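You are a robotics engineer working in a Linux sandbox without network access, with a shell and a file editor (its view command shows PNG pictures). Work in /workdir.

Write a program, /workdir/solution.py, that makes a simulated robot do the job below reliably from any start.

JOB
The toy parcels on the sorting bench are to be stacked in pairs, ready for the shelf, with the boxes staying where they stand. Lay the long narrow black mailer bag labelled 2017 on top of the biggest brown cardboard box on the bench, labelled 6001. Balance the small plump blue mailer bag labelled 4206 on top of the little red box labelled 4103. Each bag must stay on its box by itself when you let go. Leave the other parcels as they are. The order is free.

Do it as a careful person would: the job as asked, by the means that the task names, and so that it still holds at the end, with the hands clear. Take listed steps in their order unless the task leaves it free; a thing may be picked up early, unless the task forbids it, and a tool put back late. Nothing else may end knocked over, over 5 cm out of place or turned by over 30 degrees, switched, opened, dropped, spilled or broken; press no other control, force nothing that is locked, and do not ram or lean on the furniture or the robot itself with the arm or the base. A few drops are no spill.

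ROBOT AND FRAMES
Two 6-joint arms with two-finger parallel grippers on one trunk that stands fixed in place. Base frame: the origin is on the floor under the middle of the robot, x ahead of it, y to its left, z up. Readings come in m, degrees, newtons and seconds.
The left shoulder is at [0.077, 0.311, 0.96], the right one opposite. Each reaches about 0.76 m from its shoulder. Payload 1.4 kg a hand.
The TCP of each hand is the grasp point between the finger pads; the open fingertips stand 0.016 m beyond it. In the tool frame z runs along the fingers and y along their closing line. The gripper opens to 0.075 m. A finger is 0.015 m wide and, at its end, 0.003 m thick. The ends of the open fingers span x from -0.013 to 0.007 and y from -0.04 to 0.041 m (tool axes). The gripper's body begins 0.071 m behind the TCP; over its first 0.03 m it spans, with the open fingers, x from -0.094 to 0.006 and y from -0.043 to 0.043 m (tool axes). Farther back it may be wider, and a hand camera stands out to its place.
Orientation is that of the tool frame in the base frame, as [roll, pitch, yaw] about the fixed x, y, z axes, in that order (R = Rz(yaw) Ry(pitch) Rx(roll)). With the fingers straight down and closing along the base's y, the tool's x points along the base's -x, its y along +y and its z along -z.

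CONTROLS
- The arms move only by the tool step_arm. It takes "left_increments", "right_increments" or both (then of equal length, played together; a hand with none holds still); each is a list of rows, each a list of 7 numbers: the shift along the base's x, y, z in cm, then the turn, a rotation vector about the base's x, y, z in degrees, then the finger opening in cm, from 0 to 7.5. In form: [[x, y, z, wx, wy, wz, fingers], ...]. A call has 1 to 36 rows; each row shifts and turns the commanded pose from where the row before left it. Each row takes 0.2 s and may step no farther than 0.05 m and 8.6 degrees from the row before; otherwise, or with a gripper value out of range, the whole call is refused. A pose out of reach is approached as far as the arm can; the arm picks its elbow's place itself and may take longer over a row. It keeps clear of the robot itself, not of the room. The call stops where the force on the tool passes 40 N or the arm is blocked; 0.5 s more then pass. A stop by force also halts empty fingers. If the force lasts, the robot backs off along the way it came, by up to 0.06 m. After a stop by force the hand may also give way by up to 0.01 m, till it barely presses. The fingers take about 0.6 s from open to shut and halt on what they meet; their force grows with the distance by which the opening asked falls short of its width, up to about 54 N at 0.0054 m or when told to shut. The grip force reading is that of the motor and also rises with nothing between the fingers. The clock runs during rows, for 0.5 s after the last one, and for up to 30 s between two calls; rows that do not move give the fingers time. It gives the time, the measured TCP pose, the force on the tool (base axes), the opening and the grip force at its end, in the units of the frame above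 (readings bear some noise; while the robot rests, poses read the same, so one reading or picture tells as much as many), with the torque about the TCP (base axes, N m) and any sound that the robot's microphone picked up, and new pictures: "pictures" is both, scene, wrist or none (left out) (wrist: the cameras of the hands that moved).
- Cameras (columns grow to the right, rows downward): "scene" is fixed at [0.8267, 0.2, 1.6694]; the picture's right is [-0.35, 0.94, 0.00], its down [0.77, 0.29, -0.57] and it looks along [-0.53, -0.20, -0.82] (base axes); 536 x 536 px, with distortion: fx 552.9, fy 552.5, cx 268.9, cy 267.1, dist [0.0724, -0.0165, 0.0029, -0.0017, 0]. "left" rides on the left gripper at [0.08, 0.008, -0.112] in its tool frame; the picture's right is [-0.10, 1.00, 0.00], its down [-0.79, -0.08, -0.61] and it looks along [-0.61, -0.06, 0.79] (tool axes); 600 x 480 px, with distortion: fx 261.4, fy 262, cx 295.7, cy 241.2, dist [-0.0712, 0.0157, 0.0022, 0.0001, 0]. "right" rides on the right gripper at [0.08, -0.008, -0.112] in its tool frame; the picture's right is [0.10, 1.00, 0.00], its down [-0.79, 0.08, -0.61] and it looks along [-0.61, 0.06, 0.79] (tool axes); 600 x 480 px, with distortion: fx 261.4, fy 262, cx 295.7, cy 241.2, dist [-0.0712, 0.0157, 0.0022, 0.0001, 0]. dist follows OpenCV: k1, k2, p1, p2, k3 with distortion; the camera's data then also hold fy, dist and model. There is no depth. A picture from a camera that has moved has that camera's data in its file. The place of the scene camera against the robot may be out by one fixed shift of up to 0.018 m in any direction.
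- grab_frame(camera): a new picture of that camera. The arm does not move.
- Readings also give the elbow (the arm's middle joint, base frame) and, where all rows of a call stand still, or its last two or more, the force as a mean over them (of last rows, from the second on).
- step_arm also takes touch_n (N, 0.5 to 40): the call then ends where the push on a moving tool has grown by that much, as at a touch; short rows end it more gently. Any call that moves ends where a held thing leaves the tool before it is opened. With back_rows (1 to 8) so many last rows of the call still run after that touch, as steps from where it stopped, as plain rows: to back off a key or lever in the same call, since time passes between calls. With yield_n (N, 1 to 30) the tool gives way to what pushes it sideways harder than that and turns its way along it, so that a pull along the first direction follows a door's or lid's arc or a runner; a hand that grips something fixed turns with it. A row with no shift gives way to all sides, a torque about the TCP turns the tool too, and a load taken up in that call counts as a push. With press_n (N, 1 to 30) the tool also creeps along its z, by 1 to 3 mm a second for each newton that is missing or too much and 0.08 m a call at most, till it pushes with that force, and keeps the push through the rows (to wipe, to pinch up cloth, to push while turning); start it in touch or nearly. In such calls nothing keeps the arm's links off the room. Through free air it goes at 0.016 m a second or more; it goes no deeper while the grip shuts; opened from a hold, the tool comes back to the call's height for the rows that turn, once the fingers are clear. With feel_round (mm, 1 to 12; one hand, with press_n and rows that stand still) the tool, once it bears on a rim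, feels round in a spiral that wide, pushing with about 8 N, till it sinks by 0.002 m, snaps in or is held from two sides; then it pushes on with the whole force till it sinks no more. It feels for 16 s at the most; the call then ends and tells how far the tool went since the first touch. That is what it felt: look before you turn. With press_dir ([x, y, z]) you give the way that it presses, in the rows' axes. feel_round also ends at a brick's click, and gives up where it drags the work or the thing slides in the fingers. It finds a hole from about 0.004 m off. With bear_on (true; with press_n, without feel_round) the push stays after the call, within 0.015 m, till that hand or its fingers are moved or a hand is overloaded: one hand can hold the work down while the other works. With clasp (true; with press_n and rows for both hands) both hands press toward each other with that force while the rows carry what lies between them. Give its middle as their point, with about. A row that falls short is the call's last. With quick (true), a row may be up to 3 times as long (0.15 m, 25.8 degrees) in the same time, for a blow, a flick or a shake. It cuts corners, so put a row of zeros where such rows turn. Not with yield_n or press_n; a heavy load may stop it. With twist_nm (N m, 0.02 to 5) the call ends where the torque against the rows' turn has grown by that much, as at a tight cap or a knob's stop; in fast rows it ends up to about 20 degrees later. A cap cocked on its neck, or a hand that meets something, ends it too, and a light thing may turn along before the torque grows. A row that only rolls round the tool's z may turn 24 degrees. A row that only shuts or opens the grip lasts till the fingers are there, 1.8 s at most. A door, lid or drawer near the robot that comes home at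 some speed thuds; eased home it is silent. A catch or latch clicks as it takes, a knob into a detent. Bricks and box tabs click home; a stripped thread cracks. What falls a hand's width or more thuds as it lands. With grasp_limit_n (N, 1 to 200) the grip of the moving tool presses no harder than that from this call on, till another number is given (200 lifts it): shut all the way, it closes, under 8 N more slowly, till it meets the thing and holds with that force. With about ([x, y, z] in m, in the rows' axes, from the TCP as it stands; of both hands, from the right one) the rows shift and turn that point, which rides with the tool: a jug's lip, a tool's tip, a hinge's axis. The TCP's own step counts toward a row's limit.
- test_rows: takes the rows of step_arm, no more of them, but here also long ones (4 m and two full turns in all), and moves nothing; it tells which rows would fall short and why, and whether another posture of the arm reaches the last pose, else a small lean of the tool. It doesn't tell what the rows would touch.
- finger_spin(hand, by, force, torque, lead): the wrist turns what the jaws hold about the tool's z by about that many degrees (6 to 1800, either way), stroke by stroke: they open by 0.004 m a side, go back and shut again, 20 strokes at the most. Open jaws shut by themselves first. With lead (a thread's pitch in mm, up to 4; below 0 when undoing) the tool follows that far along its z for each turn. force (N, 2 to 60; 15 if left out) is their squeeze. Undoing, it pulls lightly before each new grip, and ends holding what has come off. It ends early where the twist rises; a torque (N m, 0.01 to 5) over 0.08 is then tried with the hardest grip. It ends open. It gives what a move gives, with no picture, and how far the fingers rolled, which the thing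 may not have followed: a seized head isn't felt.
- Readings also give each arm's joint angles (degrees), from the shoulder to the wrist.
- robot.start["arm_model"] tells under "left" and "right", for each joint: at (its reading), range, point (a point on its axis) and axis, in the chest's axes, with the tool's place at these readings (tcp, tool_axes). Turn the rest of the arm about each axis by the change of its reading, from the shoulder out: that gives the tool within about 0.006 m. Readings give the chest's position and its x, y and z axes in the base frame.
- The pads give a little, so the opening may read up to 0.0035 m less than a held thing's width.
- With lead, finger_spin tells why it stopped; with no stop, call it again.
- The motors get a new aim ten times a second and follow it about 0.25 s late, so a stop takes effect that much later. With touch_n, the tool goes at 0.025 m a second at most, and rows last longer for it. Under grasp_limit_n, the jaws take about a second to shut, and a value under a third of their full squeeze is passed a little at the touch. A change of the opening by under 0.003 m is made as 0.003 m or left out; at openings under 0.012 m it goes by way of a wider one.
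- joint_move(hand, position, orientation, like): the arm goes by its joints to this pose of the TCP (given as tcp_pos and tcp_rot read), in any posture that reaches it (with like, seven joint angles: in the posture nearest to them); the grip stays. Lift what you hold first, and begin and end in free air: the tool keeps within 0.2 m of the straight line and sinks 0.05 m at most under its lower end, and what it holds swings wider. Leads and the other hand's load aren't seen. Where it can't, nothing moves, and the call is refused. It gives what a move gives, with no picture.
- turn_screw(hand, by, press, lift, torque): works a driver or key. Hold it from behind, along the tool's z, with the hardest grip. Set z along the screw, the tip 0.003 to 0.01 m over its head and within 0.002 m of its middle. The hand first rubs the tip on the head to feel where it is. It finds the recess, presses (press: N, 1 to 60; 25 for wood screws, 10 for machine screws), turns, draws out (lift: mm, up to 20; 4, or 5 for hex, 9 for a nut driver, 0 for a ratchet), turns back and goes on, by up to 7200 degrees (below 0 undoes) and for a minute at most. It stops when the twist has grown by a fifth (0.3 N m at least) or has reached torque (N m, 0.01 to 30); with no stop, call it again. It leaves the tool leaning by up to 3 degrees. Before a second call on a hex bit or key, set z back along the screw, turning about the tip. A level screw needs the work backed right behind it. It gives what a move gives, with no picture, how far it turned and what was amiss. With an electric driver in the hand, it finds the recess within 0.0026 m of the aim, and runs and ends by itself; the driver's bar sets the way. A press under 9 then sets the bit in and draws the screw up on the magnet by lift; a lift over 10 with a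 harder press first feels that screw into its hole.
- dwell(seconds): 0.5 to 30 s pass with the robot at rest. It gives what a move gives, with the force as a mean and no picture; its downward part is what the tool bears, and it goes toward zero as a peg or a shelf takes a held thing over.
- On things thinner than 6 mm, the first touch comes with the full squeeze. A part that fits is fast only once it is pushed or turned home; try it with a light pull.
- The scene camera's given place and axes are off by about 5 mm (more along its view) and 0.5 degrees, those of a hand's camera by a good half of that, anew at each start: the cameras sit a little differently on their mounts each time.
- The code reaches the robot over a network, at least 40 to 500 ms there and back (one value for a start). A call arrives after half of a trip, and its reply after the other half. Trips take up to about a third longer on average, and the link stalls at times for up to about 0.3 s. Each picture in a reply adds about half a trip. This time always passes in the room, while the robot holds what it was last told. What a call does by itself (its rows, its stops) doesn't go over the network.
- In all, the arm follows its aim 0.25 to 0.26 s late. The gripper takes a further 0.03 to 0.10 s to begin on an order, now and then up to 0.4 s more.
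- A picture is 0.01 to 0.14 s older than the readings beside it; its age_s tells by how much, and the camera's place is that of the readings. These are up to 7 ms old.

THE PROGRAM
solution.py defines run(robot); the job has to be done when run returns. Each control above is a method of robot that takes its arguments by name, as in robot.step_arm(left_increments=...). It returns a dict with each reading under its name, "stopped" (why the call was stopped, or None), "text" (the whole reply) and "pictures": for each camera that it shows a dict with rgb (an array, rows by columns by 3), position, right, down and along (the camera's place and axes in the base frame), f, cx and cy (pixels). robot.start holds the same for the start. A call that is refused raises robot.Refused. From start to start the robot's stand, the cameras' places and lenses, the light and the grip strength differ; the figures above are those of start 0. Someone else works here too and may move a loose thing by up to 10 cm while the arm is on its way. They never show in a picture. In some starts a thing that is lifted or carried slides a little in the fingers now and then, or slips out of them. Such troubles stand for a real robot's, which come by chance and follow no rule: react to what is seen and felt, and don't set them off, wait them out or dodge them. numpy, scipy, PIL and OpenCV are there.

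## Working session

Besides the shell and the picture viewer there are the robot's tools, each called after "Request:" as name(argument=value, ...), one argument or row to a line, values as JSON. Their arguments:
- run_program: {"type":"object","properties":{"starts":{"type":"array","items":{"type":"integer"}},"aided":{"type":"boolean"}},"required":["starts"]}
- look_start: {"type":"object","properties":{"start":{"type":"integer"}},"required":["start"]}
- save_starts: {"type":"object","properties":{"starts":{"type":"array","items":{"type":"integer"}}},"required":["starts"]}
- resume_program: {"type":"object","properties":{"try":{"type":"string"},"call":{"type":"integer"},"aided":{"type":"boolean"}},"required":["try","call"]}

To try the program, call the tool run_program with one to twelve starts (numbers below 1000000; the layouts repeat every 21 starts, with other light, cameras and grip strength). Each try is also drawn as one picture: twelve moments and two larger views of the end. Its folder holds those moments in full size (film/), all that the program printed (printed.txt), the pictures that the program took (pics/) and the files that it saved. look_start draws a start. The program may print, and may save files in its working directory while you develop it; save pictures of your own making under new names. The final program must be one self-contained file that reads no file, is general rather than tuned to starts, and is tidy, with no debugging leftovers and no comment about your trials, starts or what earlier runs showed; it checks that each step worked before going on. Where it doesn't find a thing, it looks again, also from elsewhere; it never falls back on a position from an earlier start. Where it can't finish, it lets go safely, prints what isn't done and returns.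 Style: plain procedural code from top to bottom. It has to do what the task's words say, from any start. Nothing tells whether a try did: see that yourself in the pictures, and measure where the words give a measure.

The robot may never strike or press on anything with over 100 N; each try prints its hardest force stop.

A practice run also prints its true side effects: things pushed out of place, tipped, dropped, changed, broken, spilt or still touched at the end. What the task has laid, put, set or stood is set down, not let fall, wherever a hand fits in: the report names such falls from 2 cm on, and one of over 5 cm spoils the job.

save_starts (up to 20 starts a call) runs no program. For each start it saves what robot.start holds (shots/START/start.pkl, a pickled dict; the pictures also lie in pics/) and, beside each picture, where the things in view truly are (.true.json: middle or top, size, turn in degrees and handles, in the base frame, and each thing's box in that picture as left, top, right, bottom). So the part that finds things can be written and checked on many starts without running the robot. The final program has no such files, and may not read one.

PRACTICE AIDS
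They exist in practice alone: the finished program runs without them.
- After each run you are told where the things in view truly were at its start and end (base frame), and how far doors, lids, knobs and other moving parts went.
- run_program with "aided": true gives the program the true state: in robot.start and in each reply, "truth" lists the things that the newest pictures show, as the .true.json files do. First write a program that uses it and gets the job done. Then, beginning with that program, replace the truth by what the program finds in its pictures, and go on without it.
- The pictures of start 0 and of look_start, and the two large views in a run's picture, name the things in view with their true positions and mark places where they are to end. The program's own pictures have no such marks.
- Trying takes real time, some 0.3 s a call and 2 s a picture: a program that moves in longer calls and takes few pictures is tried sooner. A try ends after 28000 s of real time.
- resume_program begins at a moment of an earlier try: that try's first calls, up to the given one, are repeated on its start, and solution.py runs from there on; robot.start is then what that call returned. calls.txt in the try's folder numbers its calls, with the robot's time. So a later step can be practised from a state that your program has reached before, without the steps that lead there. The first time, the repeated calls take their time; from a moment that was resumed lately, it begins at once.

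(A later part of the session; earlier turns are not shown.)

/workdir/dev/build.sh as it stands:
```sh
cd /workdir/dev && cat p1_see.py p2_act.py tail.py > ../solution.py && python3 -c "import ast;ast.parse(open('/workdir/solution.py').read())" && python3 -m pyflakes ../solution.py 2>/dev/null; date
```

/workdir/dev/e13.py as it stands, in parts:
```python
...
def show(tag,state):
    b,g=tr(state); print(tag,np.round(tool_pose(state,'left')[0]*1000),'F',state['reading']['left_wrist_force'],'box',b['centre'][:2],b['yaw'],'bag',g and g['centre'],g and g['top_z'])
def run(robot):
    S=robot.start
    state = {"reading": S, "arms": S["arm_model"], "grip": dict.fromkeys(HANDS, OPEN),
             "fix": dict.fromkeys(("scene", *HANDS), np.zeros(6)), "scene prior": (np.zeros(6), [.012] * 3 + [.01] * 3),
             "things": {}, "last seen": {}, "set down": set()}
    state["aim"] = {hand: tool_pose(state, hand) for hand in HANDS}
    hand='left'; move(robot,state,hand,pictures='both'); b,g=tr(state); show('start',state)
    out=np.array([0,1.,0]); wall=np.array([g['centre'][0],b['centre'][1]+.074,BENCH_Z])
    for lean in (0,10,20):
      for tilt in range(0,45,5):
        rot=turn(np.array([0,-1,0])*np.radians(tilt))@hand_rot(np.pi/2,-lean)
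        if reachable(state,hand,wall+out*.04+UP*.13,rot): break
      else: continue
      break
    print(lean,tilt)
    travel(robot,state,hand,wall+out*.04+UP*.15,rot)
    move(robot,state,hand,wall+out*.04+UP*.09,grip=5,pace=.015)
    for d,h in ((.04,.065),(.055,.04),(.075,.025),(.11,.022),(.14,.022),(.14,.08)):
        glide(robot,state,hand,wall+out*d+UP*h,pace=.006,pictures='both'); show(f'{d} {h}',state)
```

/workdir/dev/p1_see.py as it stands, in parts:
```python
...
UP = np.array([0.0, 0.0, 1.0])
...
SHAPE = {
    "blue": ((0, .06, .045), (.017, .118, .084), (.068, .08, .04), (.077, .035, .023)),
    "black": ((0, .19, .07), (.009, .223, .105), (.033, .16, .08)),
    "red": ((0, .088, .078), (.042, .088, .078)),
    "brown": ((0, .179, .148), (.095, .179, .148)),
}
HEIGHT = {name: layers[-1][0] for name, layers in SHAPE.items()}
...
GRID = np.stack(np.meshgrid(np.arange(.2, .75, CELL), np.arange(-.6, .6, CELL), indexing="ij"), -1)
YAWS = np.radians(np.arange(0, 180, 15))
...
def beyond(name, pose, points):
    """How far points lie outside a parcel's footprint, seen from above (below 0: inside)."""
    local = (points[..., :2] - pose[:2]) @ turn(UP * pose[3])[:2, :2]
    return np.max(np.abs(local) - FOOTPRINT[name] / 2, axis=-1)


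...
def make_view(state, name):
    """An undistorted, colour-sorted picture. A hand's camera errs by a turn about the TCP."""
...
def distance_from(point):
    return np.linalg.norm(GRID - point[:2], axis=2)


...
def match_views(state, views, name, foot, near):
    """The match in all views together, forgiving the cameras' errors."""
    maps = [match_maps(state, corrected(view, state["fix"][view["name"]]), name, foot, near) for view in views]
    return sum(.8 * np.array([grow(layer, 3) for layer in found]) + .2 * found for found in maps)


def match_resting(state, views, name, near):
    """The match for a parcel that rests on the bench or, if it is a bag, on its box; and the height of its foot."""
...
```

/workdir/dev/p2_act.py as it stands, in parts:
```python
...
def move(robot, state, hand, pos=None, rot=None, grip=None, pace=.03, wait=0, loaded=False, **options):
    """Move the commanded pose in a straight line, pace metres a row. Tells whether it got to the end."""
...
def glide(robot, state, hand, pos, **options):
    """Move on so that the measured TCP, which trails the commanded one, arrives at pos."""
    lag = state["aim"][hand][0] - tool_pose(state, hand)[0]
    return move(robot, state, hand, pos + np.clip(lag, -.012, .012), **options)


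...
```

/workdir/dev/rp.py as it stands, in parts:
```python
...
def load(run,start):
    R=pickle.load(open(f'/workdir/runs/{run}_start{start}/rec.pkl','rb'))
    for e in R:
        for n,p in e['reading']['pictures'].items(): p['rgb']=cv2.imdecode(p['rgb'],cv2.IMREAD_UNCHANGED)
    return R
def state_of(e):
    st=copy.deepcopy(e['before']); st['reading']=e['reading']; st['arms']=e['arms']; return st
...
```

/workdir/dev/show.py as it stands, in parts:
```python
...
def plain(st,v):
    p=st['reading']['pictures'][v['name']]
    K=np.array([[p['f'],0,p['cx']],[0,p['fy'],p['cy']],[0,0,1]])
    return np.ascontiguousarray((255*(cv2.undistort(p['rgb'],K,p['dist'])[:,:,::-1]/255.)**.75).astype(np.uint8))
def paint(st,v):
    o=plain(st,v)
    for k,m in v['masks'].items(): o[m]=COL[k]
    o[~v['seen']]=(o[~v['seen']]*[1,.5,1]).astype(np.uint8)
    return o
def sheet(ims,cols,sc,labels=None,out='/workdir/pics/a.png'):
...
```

Request:
resume_program(
  try="018_start13",
  call=77,
  aided=true,
)

```text
start 13: the program ran to its end; ended at 178 s after 9 calls; force stops 0; side effects: none; picture: runs/021_start13/film.png
truly, at the start (base frame, m): mailer bag middle [0.466, 0.226, 0.805], turned 0.0 degrees; parcel box middle [0.47, 0.03, 0.827], turned -90.0 degrees; mailer bag middle [0.46, -0.32, 0.821], turned -90.0 degrees; parcel box middle [0.45, -0.16, 0.801], turned -90.0 degrees
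truly, at the end (base frame, m): mailer bag middle [0.492, 0.254, 0.797]; parcel box middle [0.47, 0.03, 0.827], turned -90.0 degrees; mailer bag middle [0.449, -0.15, 0.857]; parcel box middle [0.45, -0.16, 0.801], turned -90.0 degrees; mailer bag middle [0.715, 0.282, 0.801], turned -90.0 degrees; mailer bag middle [0.711, 0.066, 0.809], turned -90.0 degrees
start [469. 139. 944.] F [-2.4, 0.6, -1.0] box [0.47, 0.03] -90.0 bag [0.497, 0.144, 0.824] 0.868
0 0
0.04 0.065 [500. 142. 855.] F [-0.6, -0.2, 4.2] box [0.47, 0.03] -90.0 bag [0.499, 0.143, 0.82] 0.867
0.055 0.04 [502. 149. 825.] F [0.9, -1.8, 3.9] box [0.47, 0.03] -90.0 bag [0.503, 0.158, 0.798] 0.826
0.075 0.025 [503. 163. 814.] F [4.5, -4.9, 6.7] box [0.47, 0.03] -90.0 bag [0.505, 0.165, 0.799] 0.831
0.11 0.022 [504. 199. 813.] F [6.1, -6.3, 6.4] box [0.47, 0.03] -90.0 bag [0.507, 0.201, 0.799] 0.832
0.14 0.022 [504. 230. 812.] F [4.7, -4.3, 7.9] box [0.47, 0.03] -90.0 bag [0.507, 0.232, 0.799] 0.833
0.14 0.08 [482. 254. 835.] F [0.9, -0.7, -2.3] box [0.47, 0.03] -90.0 bag [0.492, 0.254, 0.798] 0.826
```

Request:
resume_program(
  try="018_start7",
  call=98,
  aided=true,
)

```text
start 7: the program ran to its end; ended at 209 s after 9 calls; force stops 0; side effects: mailer was dropped, not set down; mailer bag was let fall 14 cm into its place; picture: runs/022_start7/film.png
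truly, at the start (base frame, m): mailer bag middle [0.516, 0.226, 0.805], turned 0.0 degrees; parcel box middle [0.52, 0.03, 0.827], turned -90.0 degrees; mailer bag middle [0.51, -0.32, 0.821], turned -90.0 degrees; parcel box middle [0.5, -0.16, 0.801], turned -90.0 degrees
truly, at the end (base frame, m): mailer bag middle [0.564, 0.144, 0.817]; parcel box middle [0.52, 0.03, 0.827], turned -90.0 degrees; mailer bag middle [0.494, -0.15, 0.857]; parcel box middle [0.5, -0.158, 0.801], turned -90.0 degrees; mailer bag middle [0.765, 0.282, 0.801], turned -90.0 degrees; mailer bag middle [0.761, 0.066, 0.809], turned -90.0 degrees; mailer bag middle [0.782, -0.139, 0.807], turned -90.0 degrees
start [398. 312. 990.] F [4.0, -0.2, 2.2] box [0.52, 0.03] -90.0 bag [0.556, 0.141, 0.823] 0.882
0 5
0.04 0.065 [556. 144. 852.] F [6.5, -0.1, 3.4] box [0.52, 0.03] -90.0 bag [0.558, 0.14, 0.819] 0.881
0.055 0.04 [558. 149. 833.] F [0.7, -1.3, 3.7] box [0.52, 0.03] -90.0 bag [0.561, 0.14, 0.815] 0.881
0.075 0.025 [560. 165. 820.] F [0.7, -3.0, 7.5] box [0.52, 0.03] -90.0 bag [0.564, 0.149, 0.814] 0.887
0.11 0.022 [553. 223. 799.] F [0.7, 0.5, 1.8] box [0.52, 0.03] -90.0 bag [0.564, 0.153, 0.819] 0.892
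0.14 0.022 [552. 244. 798.] F [-3.1, 0.0, -0.2] box [0.52, 0.03] -90.0 bag [0.564, 0.144, 0.817] 0.881
0.14 0.08 [555. 245. 847.] F [6.0, -0.5, -1.6] box [0.52, 0.03] -90.0 bag [0.564, 0.144, 0.817] 0.881
```

```bash
cd /workdir/dev; python3 - <<'E'
s=open('e13.py').read()
s=s[:s.index("    move(robot,state,hand,wall+out*.04+UP*.09")]+'''    move(robot,state,hand,wall+out*.032+UP*.10,pace=.015)
    glide(robot,state,hand,wall+out*.032+UP*.09,pace=.006)
    for d,h,g in ((.032,.05,7.5),(.04,.02,7.5),(.04,.02,4),(.04,.02,2.2),(.07,.03,2.2),(.12,.03,2.2),(.12,.03,4),(.12,.08,5)):
        move(robot,state,hand,wall+out*d+UP*h,grip=g,pace=.006,pictures='both',wait=1); show(f'{d} {h} {g} gf={state["reading"]["left_finger_force"]}',state)
'''
open('e14.py','w').write(s)
E
cat p1_see.py p2_act.py tail.py e14.py > ../solution.py
```

```text
(no output)
```

Request:
resume_program(
  try="018_start3",
  call=105,
  aided=true,
)

```text
start 3: the program ran to its end; ended at 213 s after 12 calls; force stops 0; side effects: none; picture: runs/023_start3/film.png
truly, at the start (base frame, m): mailer bag middle [0.416, 0.276, 0.805], turned 0.0 degrees; parcel box middle [0.42, 0.08, 0.827], turned -90.0 degrees; mailer bag middle [0.41, -0.27, 0.821], turned -90.0 degrees; parcel box middle [0.4, -0.11, 0.801], turned -90.0 degrees; mailer bag middle [0.682, -0.089, 0.807], turned -90.0 degrees
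truly, at the end (base frame, m): mailer bag middle [0.396, 0.27, 0.799]; parcel box middle [0.42, 0.078, 0.827], turned -90.0 degrees; mailer bag middle [0.337, -0.123, 0.815]; parcel box middle [0.413, -0.109, 0.801], turned -91.0 degrees; mailer bag middle [0.665, 0.332, 0.801], turned -90.0 degrees; mailer bag middle [0.661, 0.116, 0.809], turned -90.0 degrees; parcel box middle [0.65, -0.425, 0.815], turned -84.0 degrees
start [397. 300. 993.] F [0.4, 0.0, -1.4] box [0.42, 0.08] -90.0 bag [0.39, 0.185, 0.831] 0.892
0 0
0.032 0.05 7.5 gf=0.0 [394. 182. 850.] F [-0.5, -0.2, 5.7] box [0.42, 0.08] -90.0 bag [0.393, 0.184, 0.822] 0.886
0.04 0.02 7.5 gf=0.0 [399. 180. 826.] F [-1.2, -0.1, 8.7] box [0.42, 0.079] -90.0 bag [0.396, 0.185, 0.813] 0.872
0.04 0.02 4 gf=2.6 [397. 181. 822.] F [-0.9, -0.8, 5.3] box [0.42, 0.078] -90.0 bag [0.396, 0.186, 0.813] 0.873
0.04 0.02 2.2 gf=0.0 [393. 184. 817.] F [0.1, -2.0, 4.9] box [0.42, 0.078] -90.0 bag [0.403, 0.19, 0.812] 0.87
0.07 0.03 2.2 gf=0.4 [396. 213. 820.] F [2.0, -1.8, 1.3] box [0.42, 0.078] -90.0 bag [0.407, 0.217, 0.812] 0.864
0.12 0.03 2.2 gf=0.2 [395. 264. 820.] F [1.8, -2.0, 1.4] box [0.42, 0.078] -90.0 bag [0.407, 0.272, 0.812] 0.863
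0.12 0.03 4 gf=0.0 [397. 265. 820.] F [2.7, -2.4, 0.5] box [0.42, 0.078] -90.0 bag [0.405, 0.273, 0.81] 0.857
0.12 0.08 5 gf=0.0 [387. 271. 862.] F [0.5, -0.5, -2.4] box [0.42, 0.078] -90.0 bag [0.396, 0.27, 0.8] 0.835
```

Request:
resume_program(
  try="018_start7",
  call=98,
  aided=true,
)

```text
start 7: the program ran to its end; ended at 216 s after 13 calls; force stops 0; side effects: none; picture: runs/024_start7/film.png
truly, at the start (base frame, m): mailer bag middle [0.516, 0.226, 0.805], turned 0.0 degrees; parcel box middle [0.52, 0.03, 0.827], turned -90.0 degrees; mailer bag middle [0.51, -0.32, 0.821], turned -90.0 degrees; parcel box middle [0.5, -0.16, 0.801], turned -90.0 degrees
truly, at the end (base frame, m): mailer bag middle [0.562, 0.215, 0.802]; parcel box middle [0.52, 0.03, 0.827], turned -90.0 degrees; mailer bag middle [0.494, -0.15, 0.857]; parcel box middle [0.5, -0.158, 0.801], turned -90.0 degrees; mailer bag middle [0.765, 0.282, 0.801], turned -90.0 degrees; mailer bag middle [0.761, 0.066, 0.809], turned -90.0 degrees; mailer bag middle [0.782, -0.139, 0.807], turned -90.0 degrees
start [398. 312. 990.] F [4.0, -0.2, 2.2] box [0.52, 0.03] -90.0 bag [0.556, 0.141, 0.823] 0.882
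0 5
0.032 0.05 7.5 gf=0.1 [555. 134. 844.] F [-3.9, 1.5, 2.7] box [0.52, 0.03] -90.0 bag [0.559, 0.141, 0.816] 0.877
0.04 0.02 7.5 gf=0.0 [559. 134. 825.] F [3.1, -1.9, 6.2] box [0.52, 0.03] -90.0 bag [0.562, 0.14, 0.808] 0.867
0.04 0.02 4 gf=3.1 [554. 136. 821.] F [-2.7, 0.1, 4.2] box [0.52, 0.03] -90.0 bag [0.567, 0.144, 0.808] 0.863
0.04 0.02 2.2 gf=2.6 [557. 137. 821.] F [-3.8, 0.9, 3.0] box [0.52, 0.03] -90.0 bag [0.566, 0.143, 0.808] 0.865
0.07 0.03 2.2 gf=1.8 [560. 158. 820.] F [0.5, -3.2, 3.6] box [0.52, 0.03] -90.0 bag [0.571, 0.158, 0.808] 0.865
0.12 0.03 2.2 gf=1.2 [564. 210. 819.] F [3.5, -3.6, 4.2] box [0.52, 0.03] -90.0 bag [0.576, 0.21, 0.808] 0.866
0.12 0.03 4 gf=0.0 [565. 211. 820.] F [5.1, -2.2, 2.7] box [0.52, 0.03] -90.0 bag [0.576, 0.211, 0.807] 0.864
0.12 0.08 5 gf=0.0 [553. 224. 847.] F [-4.6, -0.4, -2.7] box [0.52, 0.03] -90.0 bag [0.562, 0.215, 0.802] 0.837
```

Request:
resume_program(
  try="018_start13",
  call=77,
  aided=true,
)

```text
start 13: the program ran to its end; ended at 185 s after 12 calls; force stops 0; side effects: none; picture: runs/025_start13/film.png
truly, at the start (base frame, m): mailer bag middle [0.466, 0.226, 0.805], turned 0.0 degrees; parcel box middle [0.47, 0.03, 0.827], turned -90.0 degrees; mailer bag middle [0.46, -0.32, 0.821], turned -90.0 degrees; parcel box middle [0.45, -0.16, 0.801], turned -90.0 degrees
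truly, at the end (base frame, m): mailer bag middle [0.498, 0.241, 0.797]; parcel box middle [0.47, 0.03, 0.827], turned -90.0 degrees; mailer bag middle [0.449, -0.15, 0.857]; parcel box middle [0.45, -0.16, 0.801], turned -90.0 degrees; mailer bag middle [0.715, 0.282, 0.801], turned -90.0 degrees; mailer bag middle [0.711, 0.066, 0.809], turned -90.0 degrees; mailer bag middle [0.732, -0.139, 0.807], turned -90.0 degrees
start [469. 139. 944.] F [-2.4, 0.6, -1.0] box [0.47, 0.03] -90.0 bag [0.497, 0.144, 0.824] 0.868
0 0
0.032 0.05 7.5 gf=0.0 [503. 136. 843.] F [0.8, -0.3, 4.7] box [0.47, 0.03] -90.0 bag [0.501, 0.146, 0.81] 0.85
0.04 0.02 7.5 gf=0.8 [503. 136. 819.] F [-0.4, -1.1, 5.8] box [0.47, 0.03] -90.0 bag [0.501, 0.155, 0.796] 0.826
0.04 0.02 4 gf=2.2 [501. 134. 815.] F [-1.9, -0.1, 6.2] box [0.47, 0.03] -90.0 bag [0.502, 0.154, 0.799] 0.827
0.04 0.02 2.2 gf=3.1 [497. 136. 814.] F [-0.6, -0.5, 6.2] box [0.47, 0.03] -90.0 bag [0.506, 0.156, 0.8] 0.828
0.07 0.03 2.2 gf=2.0 [501. 160. 814.] F [5.7, -4.5, 3.4] box [0.47, 0.03] -90.0 bag [0.51, 0.178, 0.801] 0.828
0.12 0.03 2.2 gf=2.3 [504. 210. 814.] F [0.2, -2.2, 2.8] box [0.47, 0.03] -90.0 bag [0.514, 0.229, 0.801] 0.827
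0.12 0.03 4 gf=0.1 [507. 211. 815.] F [3.8, -2.2, 3.2] box [0.47, 0.03] -90.0 bag [0.511, 0.231, 0.798] 0.826
0.12 0.08 5 gf=0.2 [494. 223. 848.] F [0.6, -0.5, -2.0] box [0.47, 0.03] -90.0 bag [0.498, 0.241, 0.797] 0.828
```

```bash
cd /workdir/dev; sh build.sh; cat > lean.py <<'E'
import sys,numpy as np,rp,show as S,p1_see as P,cv2
P.SHAPE['edge']=((0,.2,.06),(.05,.223,.05),(.09,.2,.02)); P.HEIGHT['edge']=.09
for run,s,ks in (('018',3,(31,32,33,35,37)),('018',7,(26,27,28,29,30,31)),('018',13,(20,21,22,23)),('012',20,(24,26,28,30,32))):
    R=rp.load(run,s)
    for k in ks:
        st=rp.state_of(R[k]); st['things'].pop('black',None); st.setdefault('edge',.33)
        views=[P.make_view(st,n) for n in st['reading']['pictures']]
        box=st['things']['brown']; d=P.beyond('brown',box,P.GRID); band=(d>.01)&(d<.06)&(P.GRID[...,0]>st['edge'])
        o=f'{s}/{k}'
        m=P.match_views(st,views,'black',P.BENCH_Z,box); m[:,~band]=-1; kk,i,j=np.unravel_index(m.argmax(),m.shape)
        o+=f" flat {m.max():.2f} {((P.GRID[i,j]-box[:2])*1000).round()} {kk*15}"
        for v in views: v['masks']['edge']=v['masks']['black']
        m=P.match_views(st,views,'edge',P.BENCH_Z,box); m[:,~band]=-1; kk,i,j=np.unravel_index(m.argmax(),m.shape)
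        o+=f" | edge {m.max():.2f} {((P.GRID[i,j]-box[:2])*1000).round()} {kk*15}"
        print(o)
E
python3 lean.py; echo "true rel: 3 (-30,105) 7 (36,111) 13 (27,114); 20: bag on floor"
```

```text
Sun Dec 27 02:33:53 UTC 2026
3/31 flat 0.05 [ 18. 130.] 0 | edge 0.54 [-62. 125.] 0
3/32 flat -0.09 [-101.   97.] 0 | edge 0.63 [-31.  87.] 0
3/33 flat 0.24 [ 11. 100.] 165 | edge 0.60 [-49. 110.] 0
3/35 flat -0.04 [-112.  117.] 0 | edge 0.34 [-32.  97.] 165
3/37 flat -0.02 [-105.  116.] 0 | edge 0.27 [-45. 106.] 0
7/26 flat 0.27 [ 25. 109.] 165 | edge 0.62 [40. 99.] 165
7/27 flat 0.35 [ 19. 101.] 165 | edge 0.62 [ 24. 101.] 165
7/28 flat 0.36 [ 18. 103.] 165 | edge 0.82 [33. 93.] 165
7/29 flat 0.32 [22. 97.] 165 | edge 0.80 [27. 97.] 165
7/30 flat 0.17 [ 14. 108.] 165 | edge 0.35 [ 19. 103.] 165
7/31 flat 0.41 [ 13. 105.] 165 | edge 0.62 [ 18. 105.] 165
13/20 flat 0.44 [ 21. 117.] 165 | edge 0.71 [ 31. 107.] 0
13/21 flat 0.52 [ 12. 105.] 165 | edge 0.89 [ 27. 100.] 165
13/22 flat 0.20 [ 23. 110.] 165 | edge 0.41 [ 28. 105.] 165
13/23 flat 0.52 [ 22. 106.] 165 | edge 0.84 [27. 96.] 165
20/24 flat -0.02 [ -7. -86.] 90 | edge 0.00 [-132. -121.] 60
20/26 flat -0.08 [ -14. -109.] 90 | edge -0.06 [-29. -89.] 105
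20/28 flat -0.01 [-21. -93.] 90 | edge 0.01 [-136.  -98.] 75
20/30 flat -0.01 [-19. -86.] 90 | edge 0.00 [-134.  -96.] 75
20/32 flat -0.19 [ -25. -108.] 105 | edge -0.05 [ -40. -103.] 105
true rel: 3 (-30,105) 7 (36,111) 13 (27,114); 20: bag on floor
```

```bash
cd /workdir/dev; cat > four.py <<'E'
import sys,numpy as np,rp,show as S,p1_see as P,cv2
run,s,K,name=sys.argv[1:5]; R=rp.load(run,s); st=rp.state_of(R[int(K)])
views=[P.make_view(st,n) for n in st['reading']['pictures']]
near=st['things'].get(name,P.GRID.mean((0,1)))
for vs in [[v] for v in views]+[views]:
    m,f=P.match_resting(st,vs,name,near); k,i,j=np.unravel_index(m.argmax(),m.shape)
    c=np.unravel_index(P.distance_from(near).argmin(),f.shape)
    print([v['name'] for v in vs],m.max().round(2),P.GRID[i,j],f[i,j],k*15,'still',m[round(near[3]/P.YAWS[1])%12][c].round(2))
S.sheet([S.plain(st,v) for v in views]+[S.paint(st,v) for v in views],len(views),.8)
E
python3 four.py 019 6 17 black
```

```text
['scene'] 0.55 [0.325 0.045] 0.875 30 still 0.15
['right'] 0.0 [0.325 0.12 ] 0.875 75 still -0.0
['left'] 0.26 [0.42 0.1 ] 0.875 0 still 0.16
['scene', 'right', 'left'] 0.59 [0.325 0.06 ] 0.875 30 still 0.31
```

View /workdir/pics/a.png

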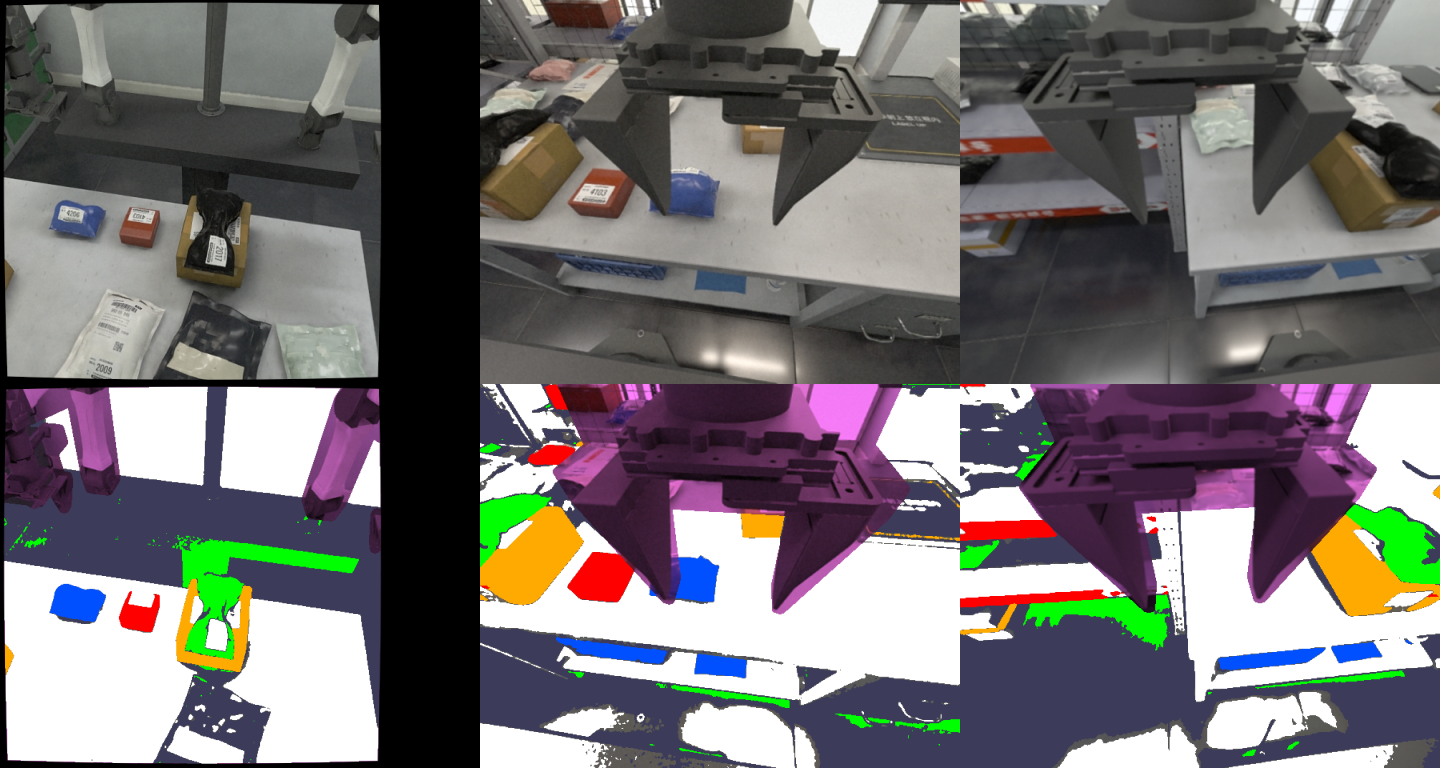

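```bash
cd /workdir/dev; ls; cat build.sh; cat p1_see.py
```

```text
base.py
brief.py
build.sh
cal.pkl
cal.py
cal2.py
carrystat.py
e1.py
e10.py
e11.py
e12.py
e13.py
e14.py
e2.py
e3.py
e4.py
e5.py
e6.py
e7.py
e8.py
e9.py
four.py
gstat.py
kin.py
lean.py
lib0.py
log.py
mont.py
motion.py
one.py
p1_see.py
p2_act.py
p2_v1.py
reach.py
replay.py
rp.py
rstat.py
scan.py
scenes.py
show.py
sol_016.py
t1.py
t2.py
t3.py
t4.py
t5.py
t6.py
tail.py
tail0.py
three.py
two.py
variants.py
vis.py
vstat.py
cd /workdir/dev && cat p1_see.py p2_act.py tail.py > ../solution.py && python3 -c "import ast;ast.parse(open('/workdir/solution.py').read())" && python3 -m pyflakes ../solution.py 2>/dev/null; date
"""Stack two mailer bags on their boxes: the blue one on the red box, the black one on the big brown box."""
import itertools
import re

import cv2
import numpy as np
from scipy.optimize import least_squares
from scipy.spatial.transform import Rotation

UP = np.array([0.0, 0.0, 1.0])
HANDS = ("left", "right")
BENCH_Z = .78
BOX_OF = {"blue": "red", "black": "brown"}
TITLE = {"blue": "blue bag 4206", "black": "black bag 2017", "red": "red box 4103", "brown": "brown box 6001"}

# Each parcel is the convex hull of level rectangles: (height, length, width) in m.
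SHAPE = {
    "blue": ((0, .06, .045), (.017, .118, .084), (.068, .08, .04), (.077, .035, .023)),
    "black": ((0, .19, .07), (.009, .223, .105), (.033, .16, .08)),
    "red": ((0, .088, .078), (.042, .088, .078)),
    "brown": ((0, .179, .148), (.095, .179, .148)),
}
HEIGHT = {name: layers[-1][0] for name, layers in SHAPE.items()}
FOOTPRINT = {name: np.max(layers, 0)[1:] for name, layers in SHAPE.items()}
OUTLINE_ERROR = {"blue": .003, "black": .006, "red": .0015, "brown": .0015}
LEAST_MATCH = {"blue": .2, "black": .35, "red": .2, "brown": .2}

# The part of the bench that is searched.
CELL = .005
GRID = np.stack(np.meshgrid(np.arange(.2, .75, CELL), np.arange(-.6, .6, CELL), indexing="ij"), -1)
YAWS = np.radians(np.arange(0, 180, 15))

# Handling. Finger openings are in cm, all else in m.
OPEN = 7.5
NARROWEST = 1.25
FIRM = 4.0
PARK = {"left": np.array([.26, .44, 1.01]), "right": np.array([.26, -.36, 1.01])}
TRAVEL_Z = .95
HAND_FOR = {"blue": "right", "black": "left"}
SIDE_COST = {"blue": 1.5, "black": 3}
GRIP_HEIGHT = {"blue": .034, "black": .006}
GRIP_WIDTHS = {"blue": (2.5,), "black": (1.8, 2.2)}
RELEASE = {"blue": (OPEN, OPEN, OPEN), "black": (4, 4.5, 5.5)}
HOVER = {"blue": .075, "black": .075}
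SAG = {"blue": .003, "black": .024}
CARRY = {"blue": .035, "black": .07}
RISE = .06
PLAY = {"blue": .009, "black": .016}
CENTRED = {"blue": .018, "black": .035}
STEADY = {"blue": .03, "black": .055}


# ---------------------------------------------------------------- geometry

def turn(vector):
    return cv2.Rodrigues(np.asarray(vector, float))[0]


def turn_of(matrix):
    return Rotation.from_matrix(matrix).as_rotvec()


def tool_pose(state, hand):
    reading = state["reading"]
    return (np.array(reading[hand + "_tcp_pos"], float),
            Rotation.from_euler("xyz", reading[hand + "_tcp_rot"], degrees=True).as_matrix())


def arm_chain(state, hand, angles):
    """Joint places, joint axes and tool pose of an arm at the given joint angles."""
    model = state["arms"][hand]
    rot = np.array(state["reading"]["chest axes"], float).T
    shift = np.array(state["reading"]["chest position"], float)
    points, axes = [], []
    for at, point, axis, angle in zip(model["at"], model["point"], model["axis"], angles):
        points.append(rot @ point + shift)
        axes.append(rot @ axis)
        step = turn(np.multiply(axis, np.radians(angle - at)))
        shift = shift + rot @ (point - step @ point)
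        rot = rot @ step
    return np.array(points), np.array(axes), rot @ model["tcp"] + shift, rot @ np.array(model["tool_axes"]).T


def block(xs, ys, zs):
    return np.array(list(itertools.product(xs, ys, zs)), float)


def hand_parts(opening):
    """Convex parts of a hand in its tool frame: both fingers, their slides, the body and, last, the camera."""
    gap = opening / 2
    finger = np.r_[block((-.013, .007), (gap, gap + .003), (.016,)), block((-.035, .004), (gap, gap + .028), (-.06,))]
    return [finger, finger * [1, -1, 1],
            block((-.04, .004), (-gap - .028, gap + .028), (-.06, -.072)),
            block((-.095, .008), (-.045, .045), (-.066, -.17)),
            block((0, .1), (-.02, .02), (-.095, -.13))]


def corners(name, pose):
    """Vertices of a parcel at pose = (x, y, height of its foot, yaw)."""
    local = np.array([(a * length / 2, b * width / 2, z) for z, length, width in SHAPE[name]
                      for a in (-1, 1) for b in (-1, 1)])
    return local @ turn(UP * pose[3]).T + pose[:3]


def beyond(name, pose, points):
    """How far points lie outside a parcel's footprint, seen from above (below 0: inside)."""
    local = (points[..., :2] - pose[:2]) @ turn(UP * pose[3])[:2, :2]
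    return np.max(np.abs(local) - FOOTPRINT[name] / 2, axis=-1)


# ---------------------------------------------------------------- pictures

def project(view, points):
    local = (points - view["pos"]) @ view["rot"].T
    return local[..., :2] / np.maximum(local[..., 2:], .01) * view["focal"] + view["centre"]


def cast(view, points, level):
    """Where the camera's rays through points meet a level plane."""
    rays = points - view["pos"]
    return (view["pos"] + rays * (level - view["pos"][2]) / np.minimum(rays[:, 2:], -.03))[:, :2]


def hull_of(pixels):
    return pixels[cv2.convexHull(pixels.astype(np.float32), returnPoints=False)[:, 0]]


def hull_mask(shape, pixels):
    mask = np.zeros(shape, np.uint8)
    cv2.fillConvexPoly(mask, hull_of(np.clip(pixels, -9000, 9000)).round().astype(np.int32), 1)
    return mask


def grow(mask, radius):
    return cv2.dilate(mask, cv2.getStructuringElement(cv2.MORPH_ELLIPSE, (2 * radius + 1, 2 * radius + 1)))


def corrected(view, fix):
    """The view with its camera shifted by fix[:3] and turned by fix[3:]."""
    swing = turn(fix[3:])
    return {**view, "pos": view["pivot"] + swing @ (view["pos"] - view["pivot"]) + fix[:3],
            "rot": view["rot"] @ swing.T}


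def robot_mask(state, view, shape):
    """Pixels that the robot's arms and hands may cover."""
    parts = []
    for hand in HANDS:
        tcp, axes = tool_pose(state, hand)
        own = [tcp + part @ axes.T for part in hand_parts(state["reading"][hand + "_opening"])]
        if view["name"] == hand:
            parts += own[:-1]
        elif view["name"] == "scene":
            joints = arm_chain(state, hand, state["reading"][hand + "_joint angles"])[0]
            ball = np.r_[.046 * np.eye(3), -.046 * np.eye(3), block(*[(-.027, .027)] * 3)]
            parts += own + [np.r_[a + ball, b + ball] for a, b in zip(joints[2:], joints[3:])]
    seen_from = corrected(view, state["fix"]["scene"]) if view["name"] == "scene" else view
    return grow(np.max([hull_mask(shape, project(seen_from, part)) for part in parts], 0), 5) > 0


def colour_masks(rgb, seen):
    """Sort pixels by colour, taking the bench as white. Labels and glints inside a parcel count as the parcel."""
    grey = rgb[seen & (rgb.max(2) <= 1.3 * rgb.min(2))]
    level = grey.mean(1)
    white = np.median(grey[level >= .7 * np.percentile(level, 95)], 0)
    r, g, b = np.moveaxis(rgb / np.maximum(white, 1), 2, 0)
    high, low = np.maximum(np.maximum(r, g), b), np.minimum(np.minimum(r, g), b)
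    masks = {"blue": (b > 1.35 * r) & (b > 1.2 * g) & (b - r > .12),
             "red": (r > 1.25 * g) & (r - g > 2 * np.abs(g - b)) & (r - g > .08),
             "brown": (r > 1.06 * g) & (g > 1.17 * b) & (r - g <= 2 * (g - b)) & (r - b > .08),
             "black": high < .15}
    for name, mask in masks.items():
        mask = (mask & seen).astype(np.uint8)
        cv2.drawContours(mask, cv2.findContours(mask, cv2.RETR_EXTERNAL, cv2.CHAIN_APPROX_SIMPLE)[0], -1, 1, -1)
        masks[name] = (mask > 0) & seen
    rest = seen & ~np.any(list(masks.values()), 0)
    return {**masks, "bench": rest & (low > .42) & (high < 1.25 * low), "floor": rest & (high < .4)}


def make_view(state, name):
    """An undistorted, colour-sorted picture. A hand's camera errs by a turn about the TCP."""
    picture = state["reading"]["pictures"][name]
    fx, fy, cx, cy = picture["f"], picture.get("fy", picture["f"]), picture["cx"], picture["cy"]
    view = {"name": name, "pos": np.array(picture["position"], float), "focal": np.array([fx, fy]),
            "rot": np.array([picture["right"], picture["down"], picture["along"]], float), "centre": np.array([cx, cy])}
    view["pivot"] = tool_pose(state, name)[0] if name in HANDS else view["pos"]
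    lens, dist = np.array([[fx, 0, cx], [0, fy, cy], [0, 0, 1]]), np.array(picture.get("dist", np.zeros(5)), float)
    rgb = cv2.undistort(cv2.GaussianBlur(picture["rgb"].astype(np.float32), (0, 0), .8), lens, dist)
    covered = cv2.undistort(np.ones(rgb.shape[:2], np.float32), lens, dist) > .99
    view["seen"] = covered & ~robot_mask(state, view, covered.shape)
    view["masks"] = colour_masks(rgb, view["seen"])
    return view


# ---------------------------------------------------------------- finding parcels

def distance_from(point):
    return np.linalg.norm(GRID - point[:2], axis=2)


def on_grid(view, masks, level):
    """Masks as they fall on the grid at a height. A camera counts only where it looks down, a hand's only nearby."""
    pixels = project(view, np.dstack([GRID, np.full(GRID.shape[:2], level)])).astype(np.float32)
    usable = view["pos"][2] - level > .03 + .15 * distance_from(view["pos"])
    if view["name"] in HANDS:
        usable &= distance_from(view["pivot"]) < .36
    return [cv2.remap(mask.astype(np.float32), pixels, None, cv2.INTER_LINEAR) * usable for mask in masks]


def near_edge(view):
    """The x at which the bench begins. Dark things before it are the floor or the robot's stand, not bags."""
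    bench = on_grid(view, [view["masks"]["bench"]], BENCH_Z)[0] > .5
    _, labels, stats, _ = cv2.connectedComponentsWithStats(bench.astype(np.uint8))
    return GRID[labels == 1 + stats[1:, cv2.CC_STAT_AREA].argmax(), 0].min()


def match_maps(state, view, name, foot, near):
    """How well a parcel standing at height foot fits the picture, for each yaw and each cell of the grid."""
    level, masks = foot + HEIGHT[name] / 2, view["masks"]
    support = masks["bench"] if foot == BENCH_Z else masks["bench"] | masks[BOX_OF[name]] & ~masks[name]
    own, bare, floor = on_grid(view, (masks[name], support, masks["floor"]), level)
    for box in BOX_OF.values():
        if name in BOX_OF and box in state["things"] and level < BENCH_Z + HEIGHT[box]:
            above = np.maximum(corners(box, state["things"][box]), [-9, -9, level])
            own *= 1 - hull_mask(own.shape, (cast(view, above, level) - GRID[0, 0])[:, ::-1] / CELL)
    against = 1.5 * own + (floor if name == "black" and foot == BENCH_Z else 0)
    maps = []
    for yaw in YAWS:
        shadow = cast(view, corners(name, np.r_[near[:2], foot, yaw]), level) - near[:2]
        inside = hull_mask((81, 81), shadow[:, ::-1] / CELL + 40)
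        ring = grow(inside, 6) - grow(inside, 2)
        maps.append(sum(cv2.filter2D(image, -1, part / max(part.sum(), 1), borderType=cv2.BORDER_CONSTANT)
                        for image, part in ((own - .6 * bare, inside), (-against, ring))))
    return np.array(maps)


def match_views(state, views, name, foot, near):
    """The match in all views together, forgiving the cameras' errors."""
    maps = [match_maps(state, corrected(view, state["fix"][view["name"]]), name, foot, near) for view in views]
    return sum(.8 * np.array([grow(layer, 3) for layer in found]) + .2 * found for found in maps)


def match_resting(state, views, name, near):
    """The match for a parcel that rests on the bench or, if it is a bag, on its box; and the height of its foot."""
    match, foot = match_views(state, views, name, BENCH_Z, near), np.full(GRID.shape[:2], BENCH_Z)
    box = BOX_OF.get(name)
    if box in state["things"]:
        place, top = state["things"][box], BENCH_Z + HEIGHT[box]
        on_top = beyond(box, place, GRID) < .005
        match, foot = np.where(on_top, match_views(state, views, name, top, place), match), np.where(on_top, top, foot)
    return match, foot


def search(state, views, name):
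    """Rough pose of a parcel (None if it is not seen), and whether that is a new place."""
    known = state["things"].get(name)
    match, foot = match_resting(state, views, name, GRID.mean((0, 1)) if known is None else known)
    match[:, GRID[..., 0] < state["edge"]] = -1
    if name in state["last seen"]:
        match[:, distance_from(state["last seen"][name]) > .22] = -1
    k, i, j = np.unravel_index(match.argmax(), match.shape)
    state["score"][name] = [match.max()]
    if known is not None:
        cell = np.unravel_index(distance_from(known).argmin(), foot.shape)
        still = match[round(known[3] / YAWS[1]) % len(YAWS)][cell]
        state["score"][name].append(still)
        if still > max(match.max(), .1) - .2:
            return known, False
    return (np.r_[GRID[i, j], foot[i, j], YAWS[k]] if match.max() > LEAST_MATCH[name] else None), True


def outside_by(hull, pixels):
    """Signed distance of pixels from a convex polygon, and the normals of the nearest sides."""
    sides = np.roll(hull, -1, 0) - hull
    normals = sides[:, ::-1] * [1, -1] / np.maximum(np.linalg.norm(sides, axis=1, keepdims=True), 1e-9)
    distance = pixels @ normals.T - (hull * normals).sum(1)
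    return distance.max(1), normals[distance.argmax(1)]


def hidden_mask(view, name, things):
    """Pixels where a parcel may go on behind the robot, another parcel or the picture's edge."""
    hidden = ~view["seen"] | view["masks"][name]
    pose = things[name]
    for other, place in things.items():
        if abs(place[2] - pose[2]) > .025 and np.linalg.norm(place[:2] - pose[:2]) < FOOTPRINT[other][0]:
            in_front = place[2] > pose[2]
        else:
            in_front = np.linalg.norm(place[:2] - view["pos"][:2]) < np.linalg.norm(pose[:2] - view["pos"][:2])
        if in_front:
            cover = hull_mask(hidden.shape, project(view, corners(other, place)))
            hidden |= grow(cover | view["masks"][other], 2) > 0
    return hidden


def outline(view, name, things, margin):
    """Pixels on a parcel's free outline within margin of where it is expected, and the share of it that they cover."""
    pose, shape = things[name], view["seen"].shape
    depth = (pose[:3] + UP * HEIGHT[name] / 2 - view["pos"]) @ view["rot"][2]
    if depth < .05 or (view["name"] in HANDS and np.linalg.norm(pose[:2] - view["pivot"][:2]) > .33):
        return [], 0
    per_metre = view["focal"][0] / depth
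    expected = hull_of(project(view, corners(name, pose)))
    area = hull_mask(shape, expected)
    around = cv2.distanceTransform(1 - area, cv2.DIST_L2, 3) < margin * per_metre
    count, labels, stats, _ = cv2.connectedComponentsWithStats((view["masks"][name] & around).astype(np.uint8))
    within = np.bincount(labels[area > 0], minlength=count)
    own = ((within > .4 * stats[:, cv2.CC_STAT_AREA]) & (within > 12))[labels] & (labels > 0)
    if own.sum() < 40:
        return [], 0
    edge = np.concatenate(cv2.findContours(own.astype(np.uint8), cv2.RETR_EXTERNAL, cv2.CHAIN_APPROX_NONE)[0])[:, 0]
    distance, normals = outside_by(hull_of(edge), edge)
    good = distance > -max(1.5, OUTLINE_ERROR[name] * per_metre)
    hidden = np.pad(hidden_mask(view, name, things), 6, constant_values=True)
    for step in (3, 5):
        u, v = (edge + step * normals + 6).round().astype(int).T
        good &= ~hidden[v, u]
    points = (edge + .5 * normals)[good]
    return points[::len(points) // 60 + 1], min(len(points) / cv2.arcLength(expected.astype(np.float32), True), 1)


def fit(views, fixes, cameras, things, priors, margin):
    """Adjust the parcels' poses and the cameras' errors together, until the models meet the outlines."""
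    names = list(things)
    marks = []
    for (v, view), (n, name) in itertools.product(enumerate(views), enumerate(names)):
        points, share = outline(corrected(view, fixes[v]), name, things, margin)
        if len(points) > 8:
            per_metre = view["focal"][0] / np.linalg.norm(things[name][:3] - view["pos"])
            tolerance = np.hypot(1.2, OUTLINE_ERROR[name] * per_metre)
            marks.append((v, n, points, tolerance, np.sqrt(20 * share / len(points))))
    mean, sigma = (np.concatenate(column) for column in zip(*[priors[name] for name in names], *cameras))
    start, split = np.concatenate([things[name] for name in names] + fixes), 4 * len(names)
    boxes = [n for n, name in enumerate(names) if name not in BOX_OF]

    def errors(step):
        x = start + sigma * step
        poses = x[:split].reshape(-1, 4)
        aimed = [corrected(view, fix) for view, fix in zip(views, x[split:].reshape(-1, 6))]
        out = [(x - mean) / sigma, np.diff(poses[boxes, 2]) / .001]
        for v, n, points, tolerance, weight in marks:
            off = outside_by(hull_of(project(aimed[v], corners(names[n], poses[n]))), points)[0] / tolerance
            out.append(weight * off / (1 + off ** 2) ** .25)
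        return np.concatenate(out)

    result = least_squares(errors, np.zeros(len(start)), max_nfev=25, ftol=1e-3)
    best = start + sigma * result.x
    MARKS[:] = [(v, names[n], p) for v, n, p, _, _ in marks]
    return result.cost, dict(zip(names, best[:split].reshape(-1, 4))), list(best[split:].reshape(-1, 6))
MARKS = []


def look(state, held=None, touching=False):
    """Update the parcels' poses from the newest pictures. While a bag is held, only its box is searched for.
    The cameras' errors are kept for later unless the hand is bent by a load or a touch."""
    views = [make_view(state, name) for name in state["reading"]["pictures"]]
    things, priors, fresh = state["things"], {}, []
    state["score"] = {}
    for name in ("brown", "red", "blue", "black"):
        pose, new = search(state, views, name) if held is None or name == BOX_OF[held] else (things.get(name), False)
        things.pop(name, None)
        if pose is None:
            continue
        things[name] = state["last seen"][name] = pose
        slack = .025 if new else .01
        priors[name] = pose.copy(), [slack, slack, .007, 12 * slack]
        if name != held:
            box = BOX_OF.get(name)
            priors[name][0][2] = BENCH_Z + (HEIGHT[box] if box and pose[2] > BENCH_Z + HEIGHT[box] / 2 else 0)
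        if new:
            fresh.append(name)
    guesses = [(things, priors)]
    if "red" in fresh:
        # The red box is so nearly square that the search cannot tell its length from its width.
        across = things["red"] + [0, 0, 0, np.pi / 2]
        guesses.append(({**things, "red": across}, {**priors, "red": (across, priors["red"][1])}))
    cameras = [(np.zeros(6), [.0005] * 3 + [.06] * 3) if view["name"] in HANDS else state["scene prior"]
               for view in views]
    fixes = [mean for mean, _ in cameras]
    for margin in (.035, .02) if things else ():
        fits = [(*fit(views, fixes, cameras, *guess, margin), guess[1]) for guess in guesses]
        _, state["things"], fixes, priors = min(fits, key=lambda result: result[0])
        guesses = [(state["things"], priors)]
    if not (held or touching):
        state["fix"].update(zip(state["reading"]["pictures"], fixes))
        state["scene prior"] = state["fix"]["scene"], [.006] * 3 + [.007] * 3
    state["views"], state["marks"], state["used"] = views, MARKS[:], fixes
```

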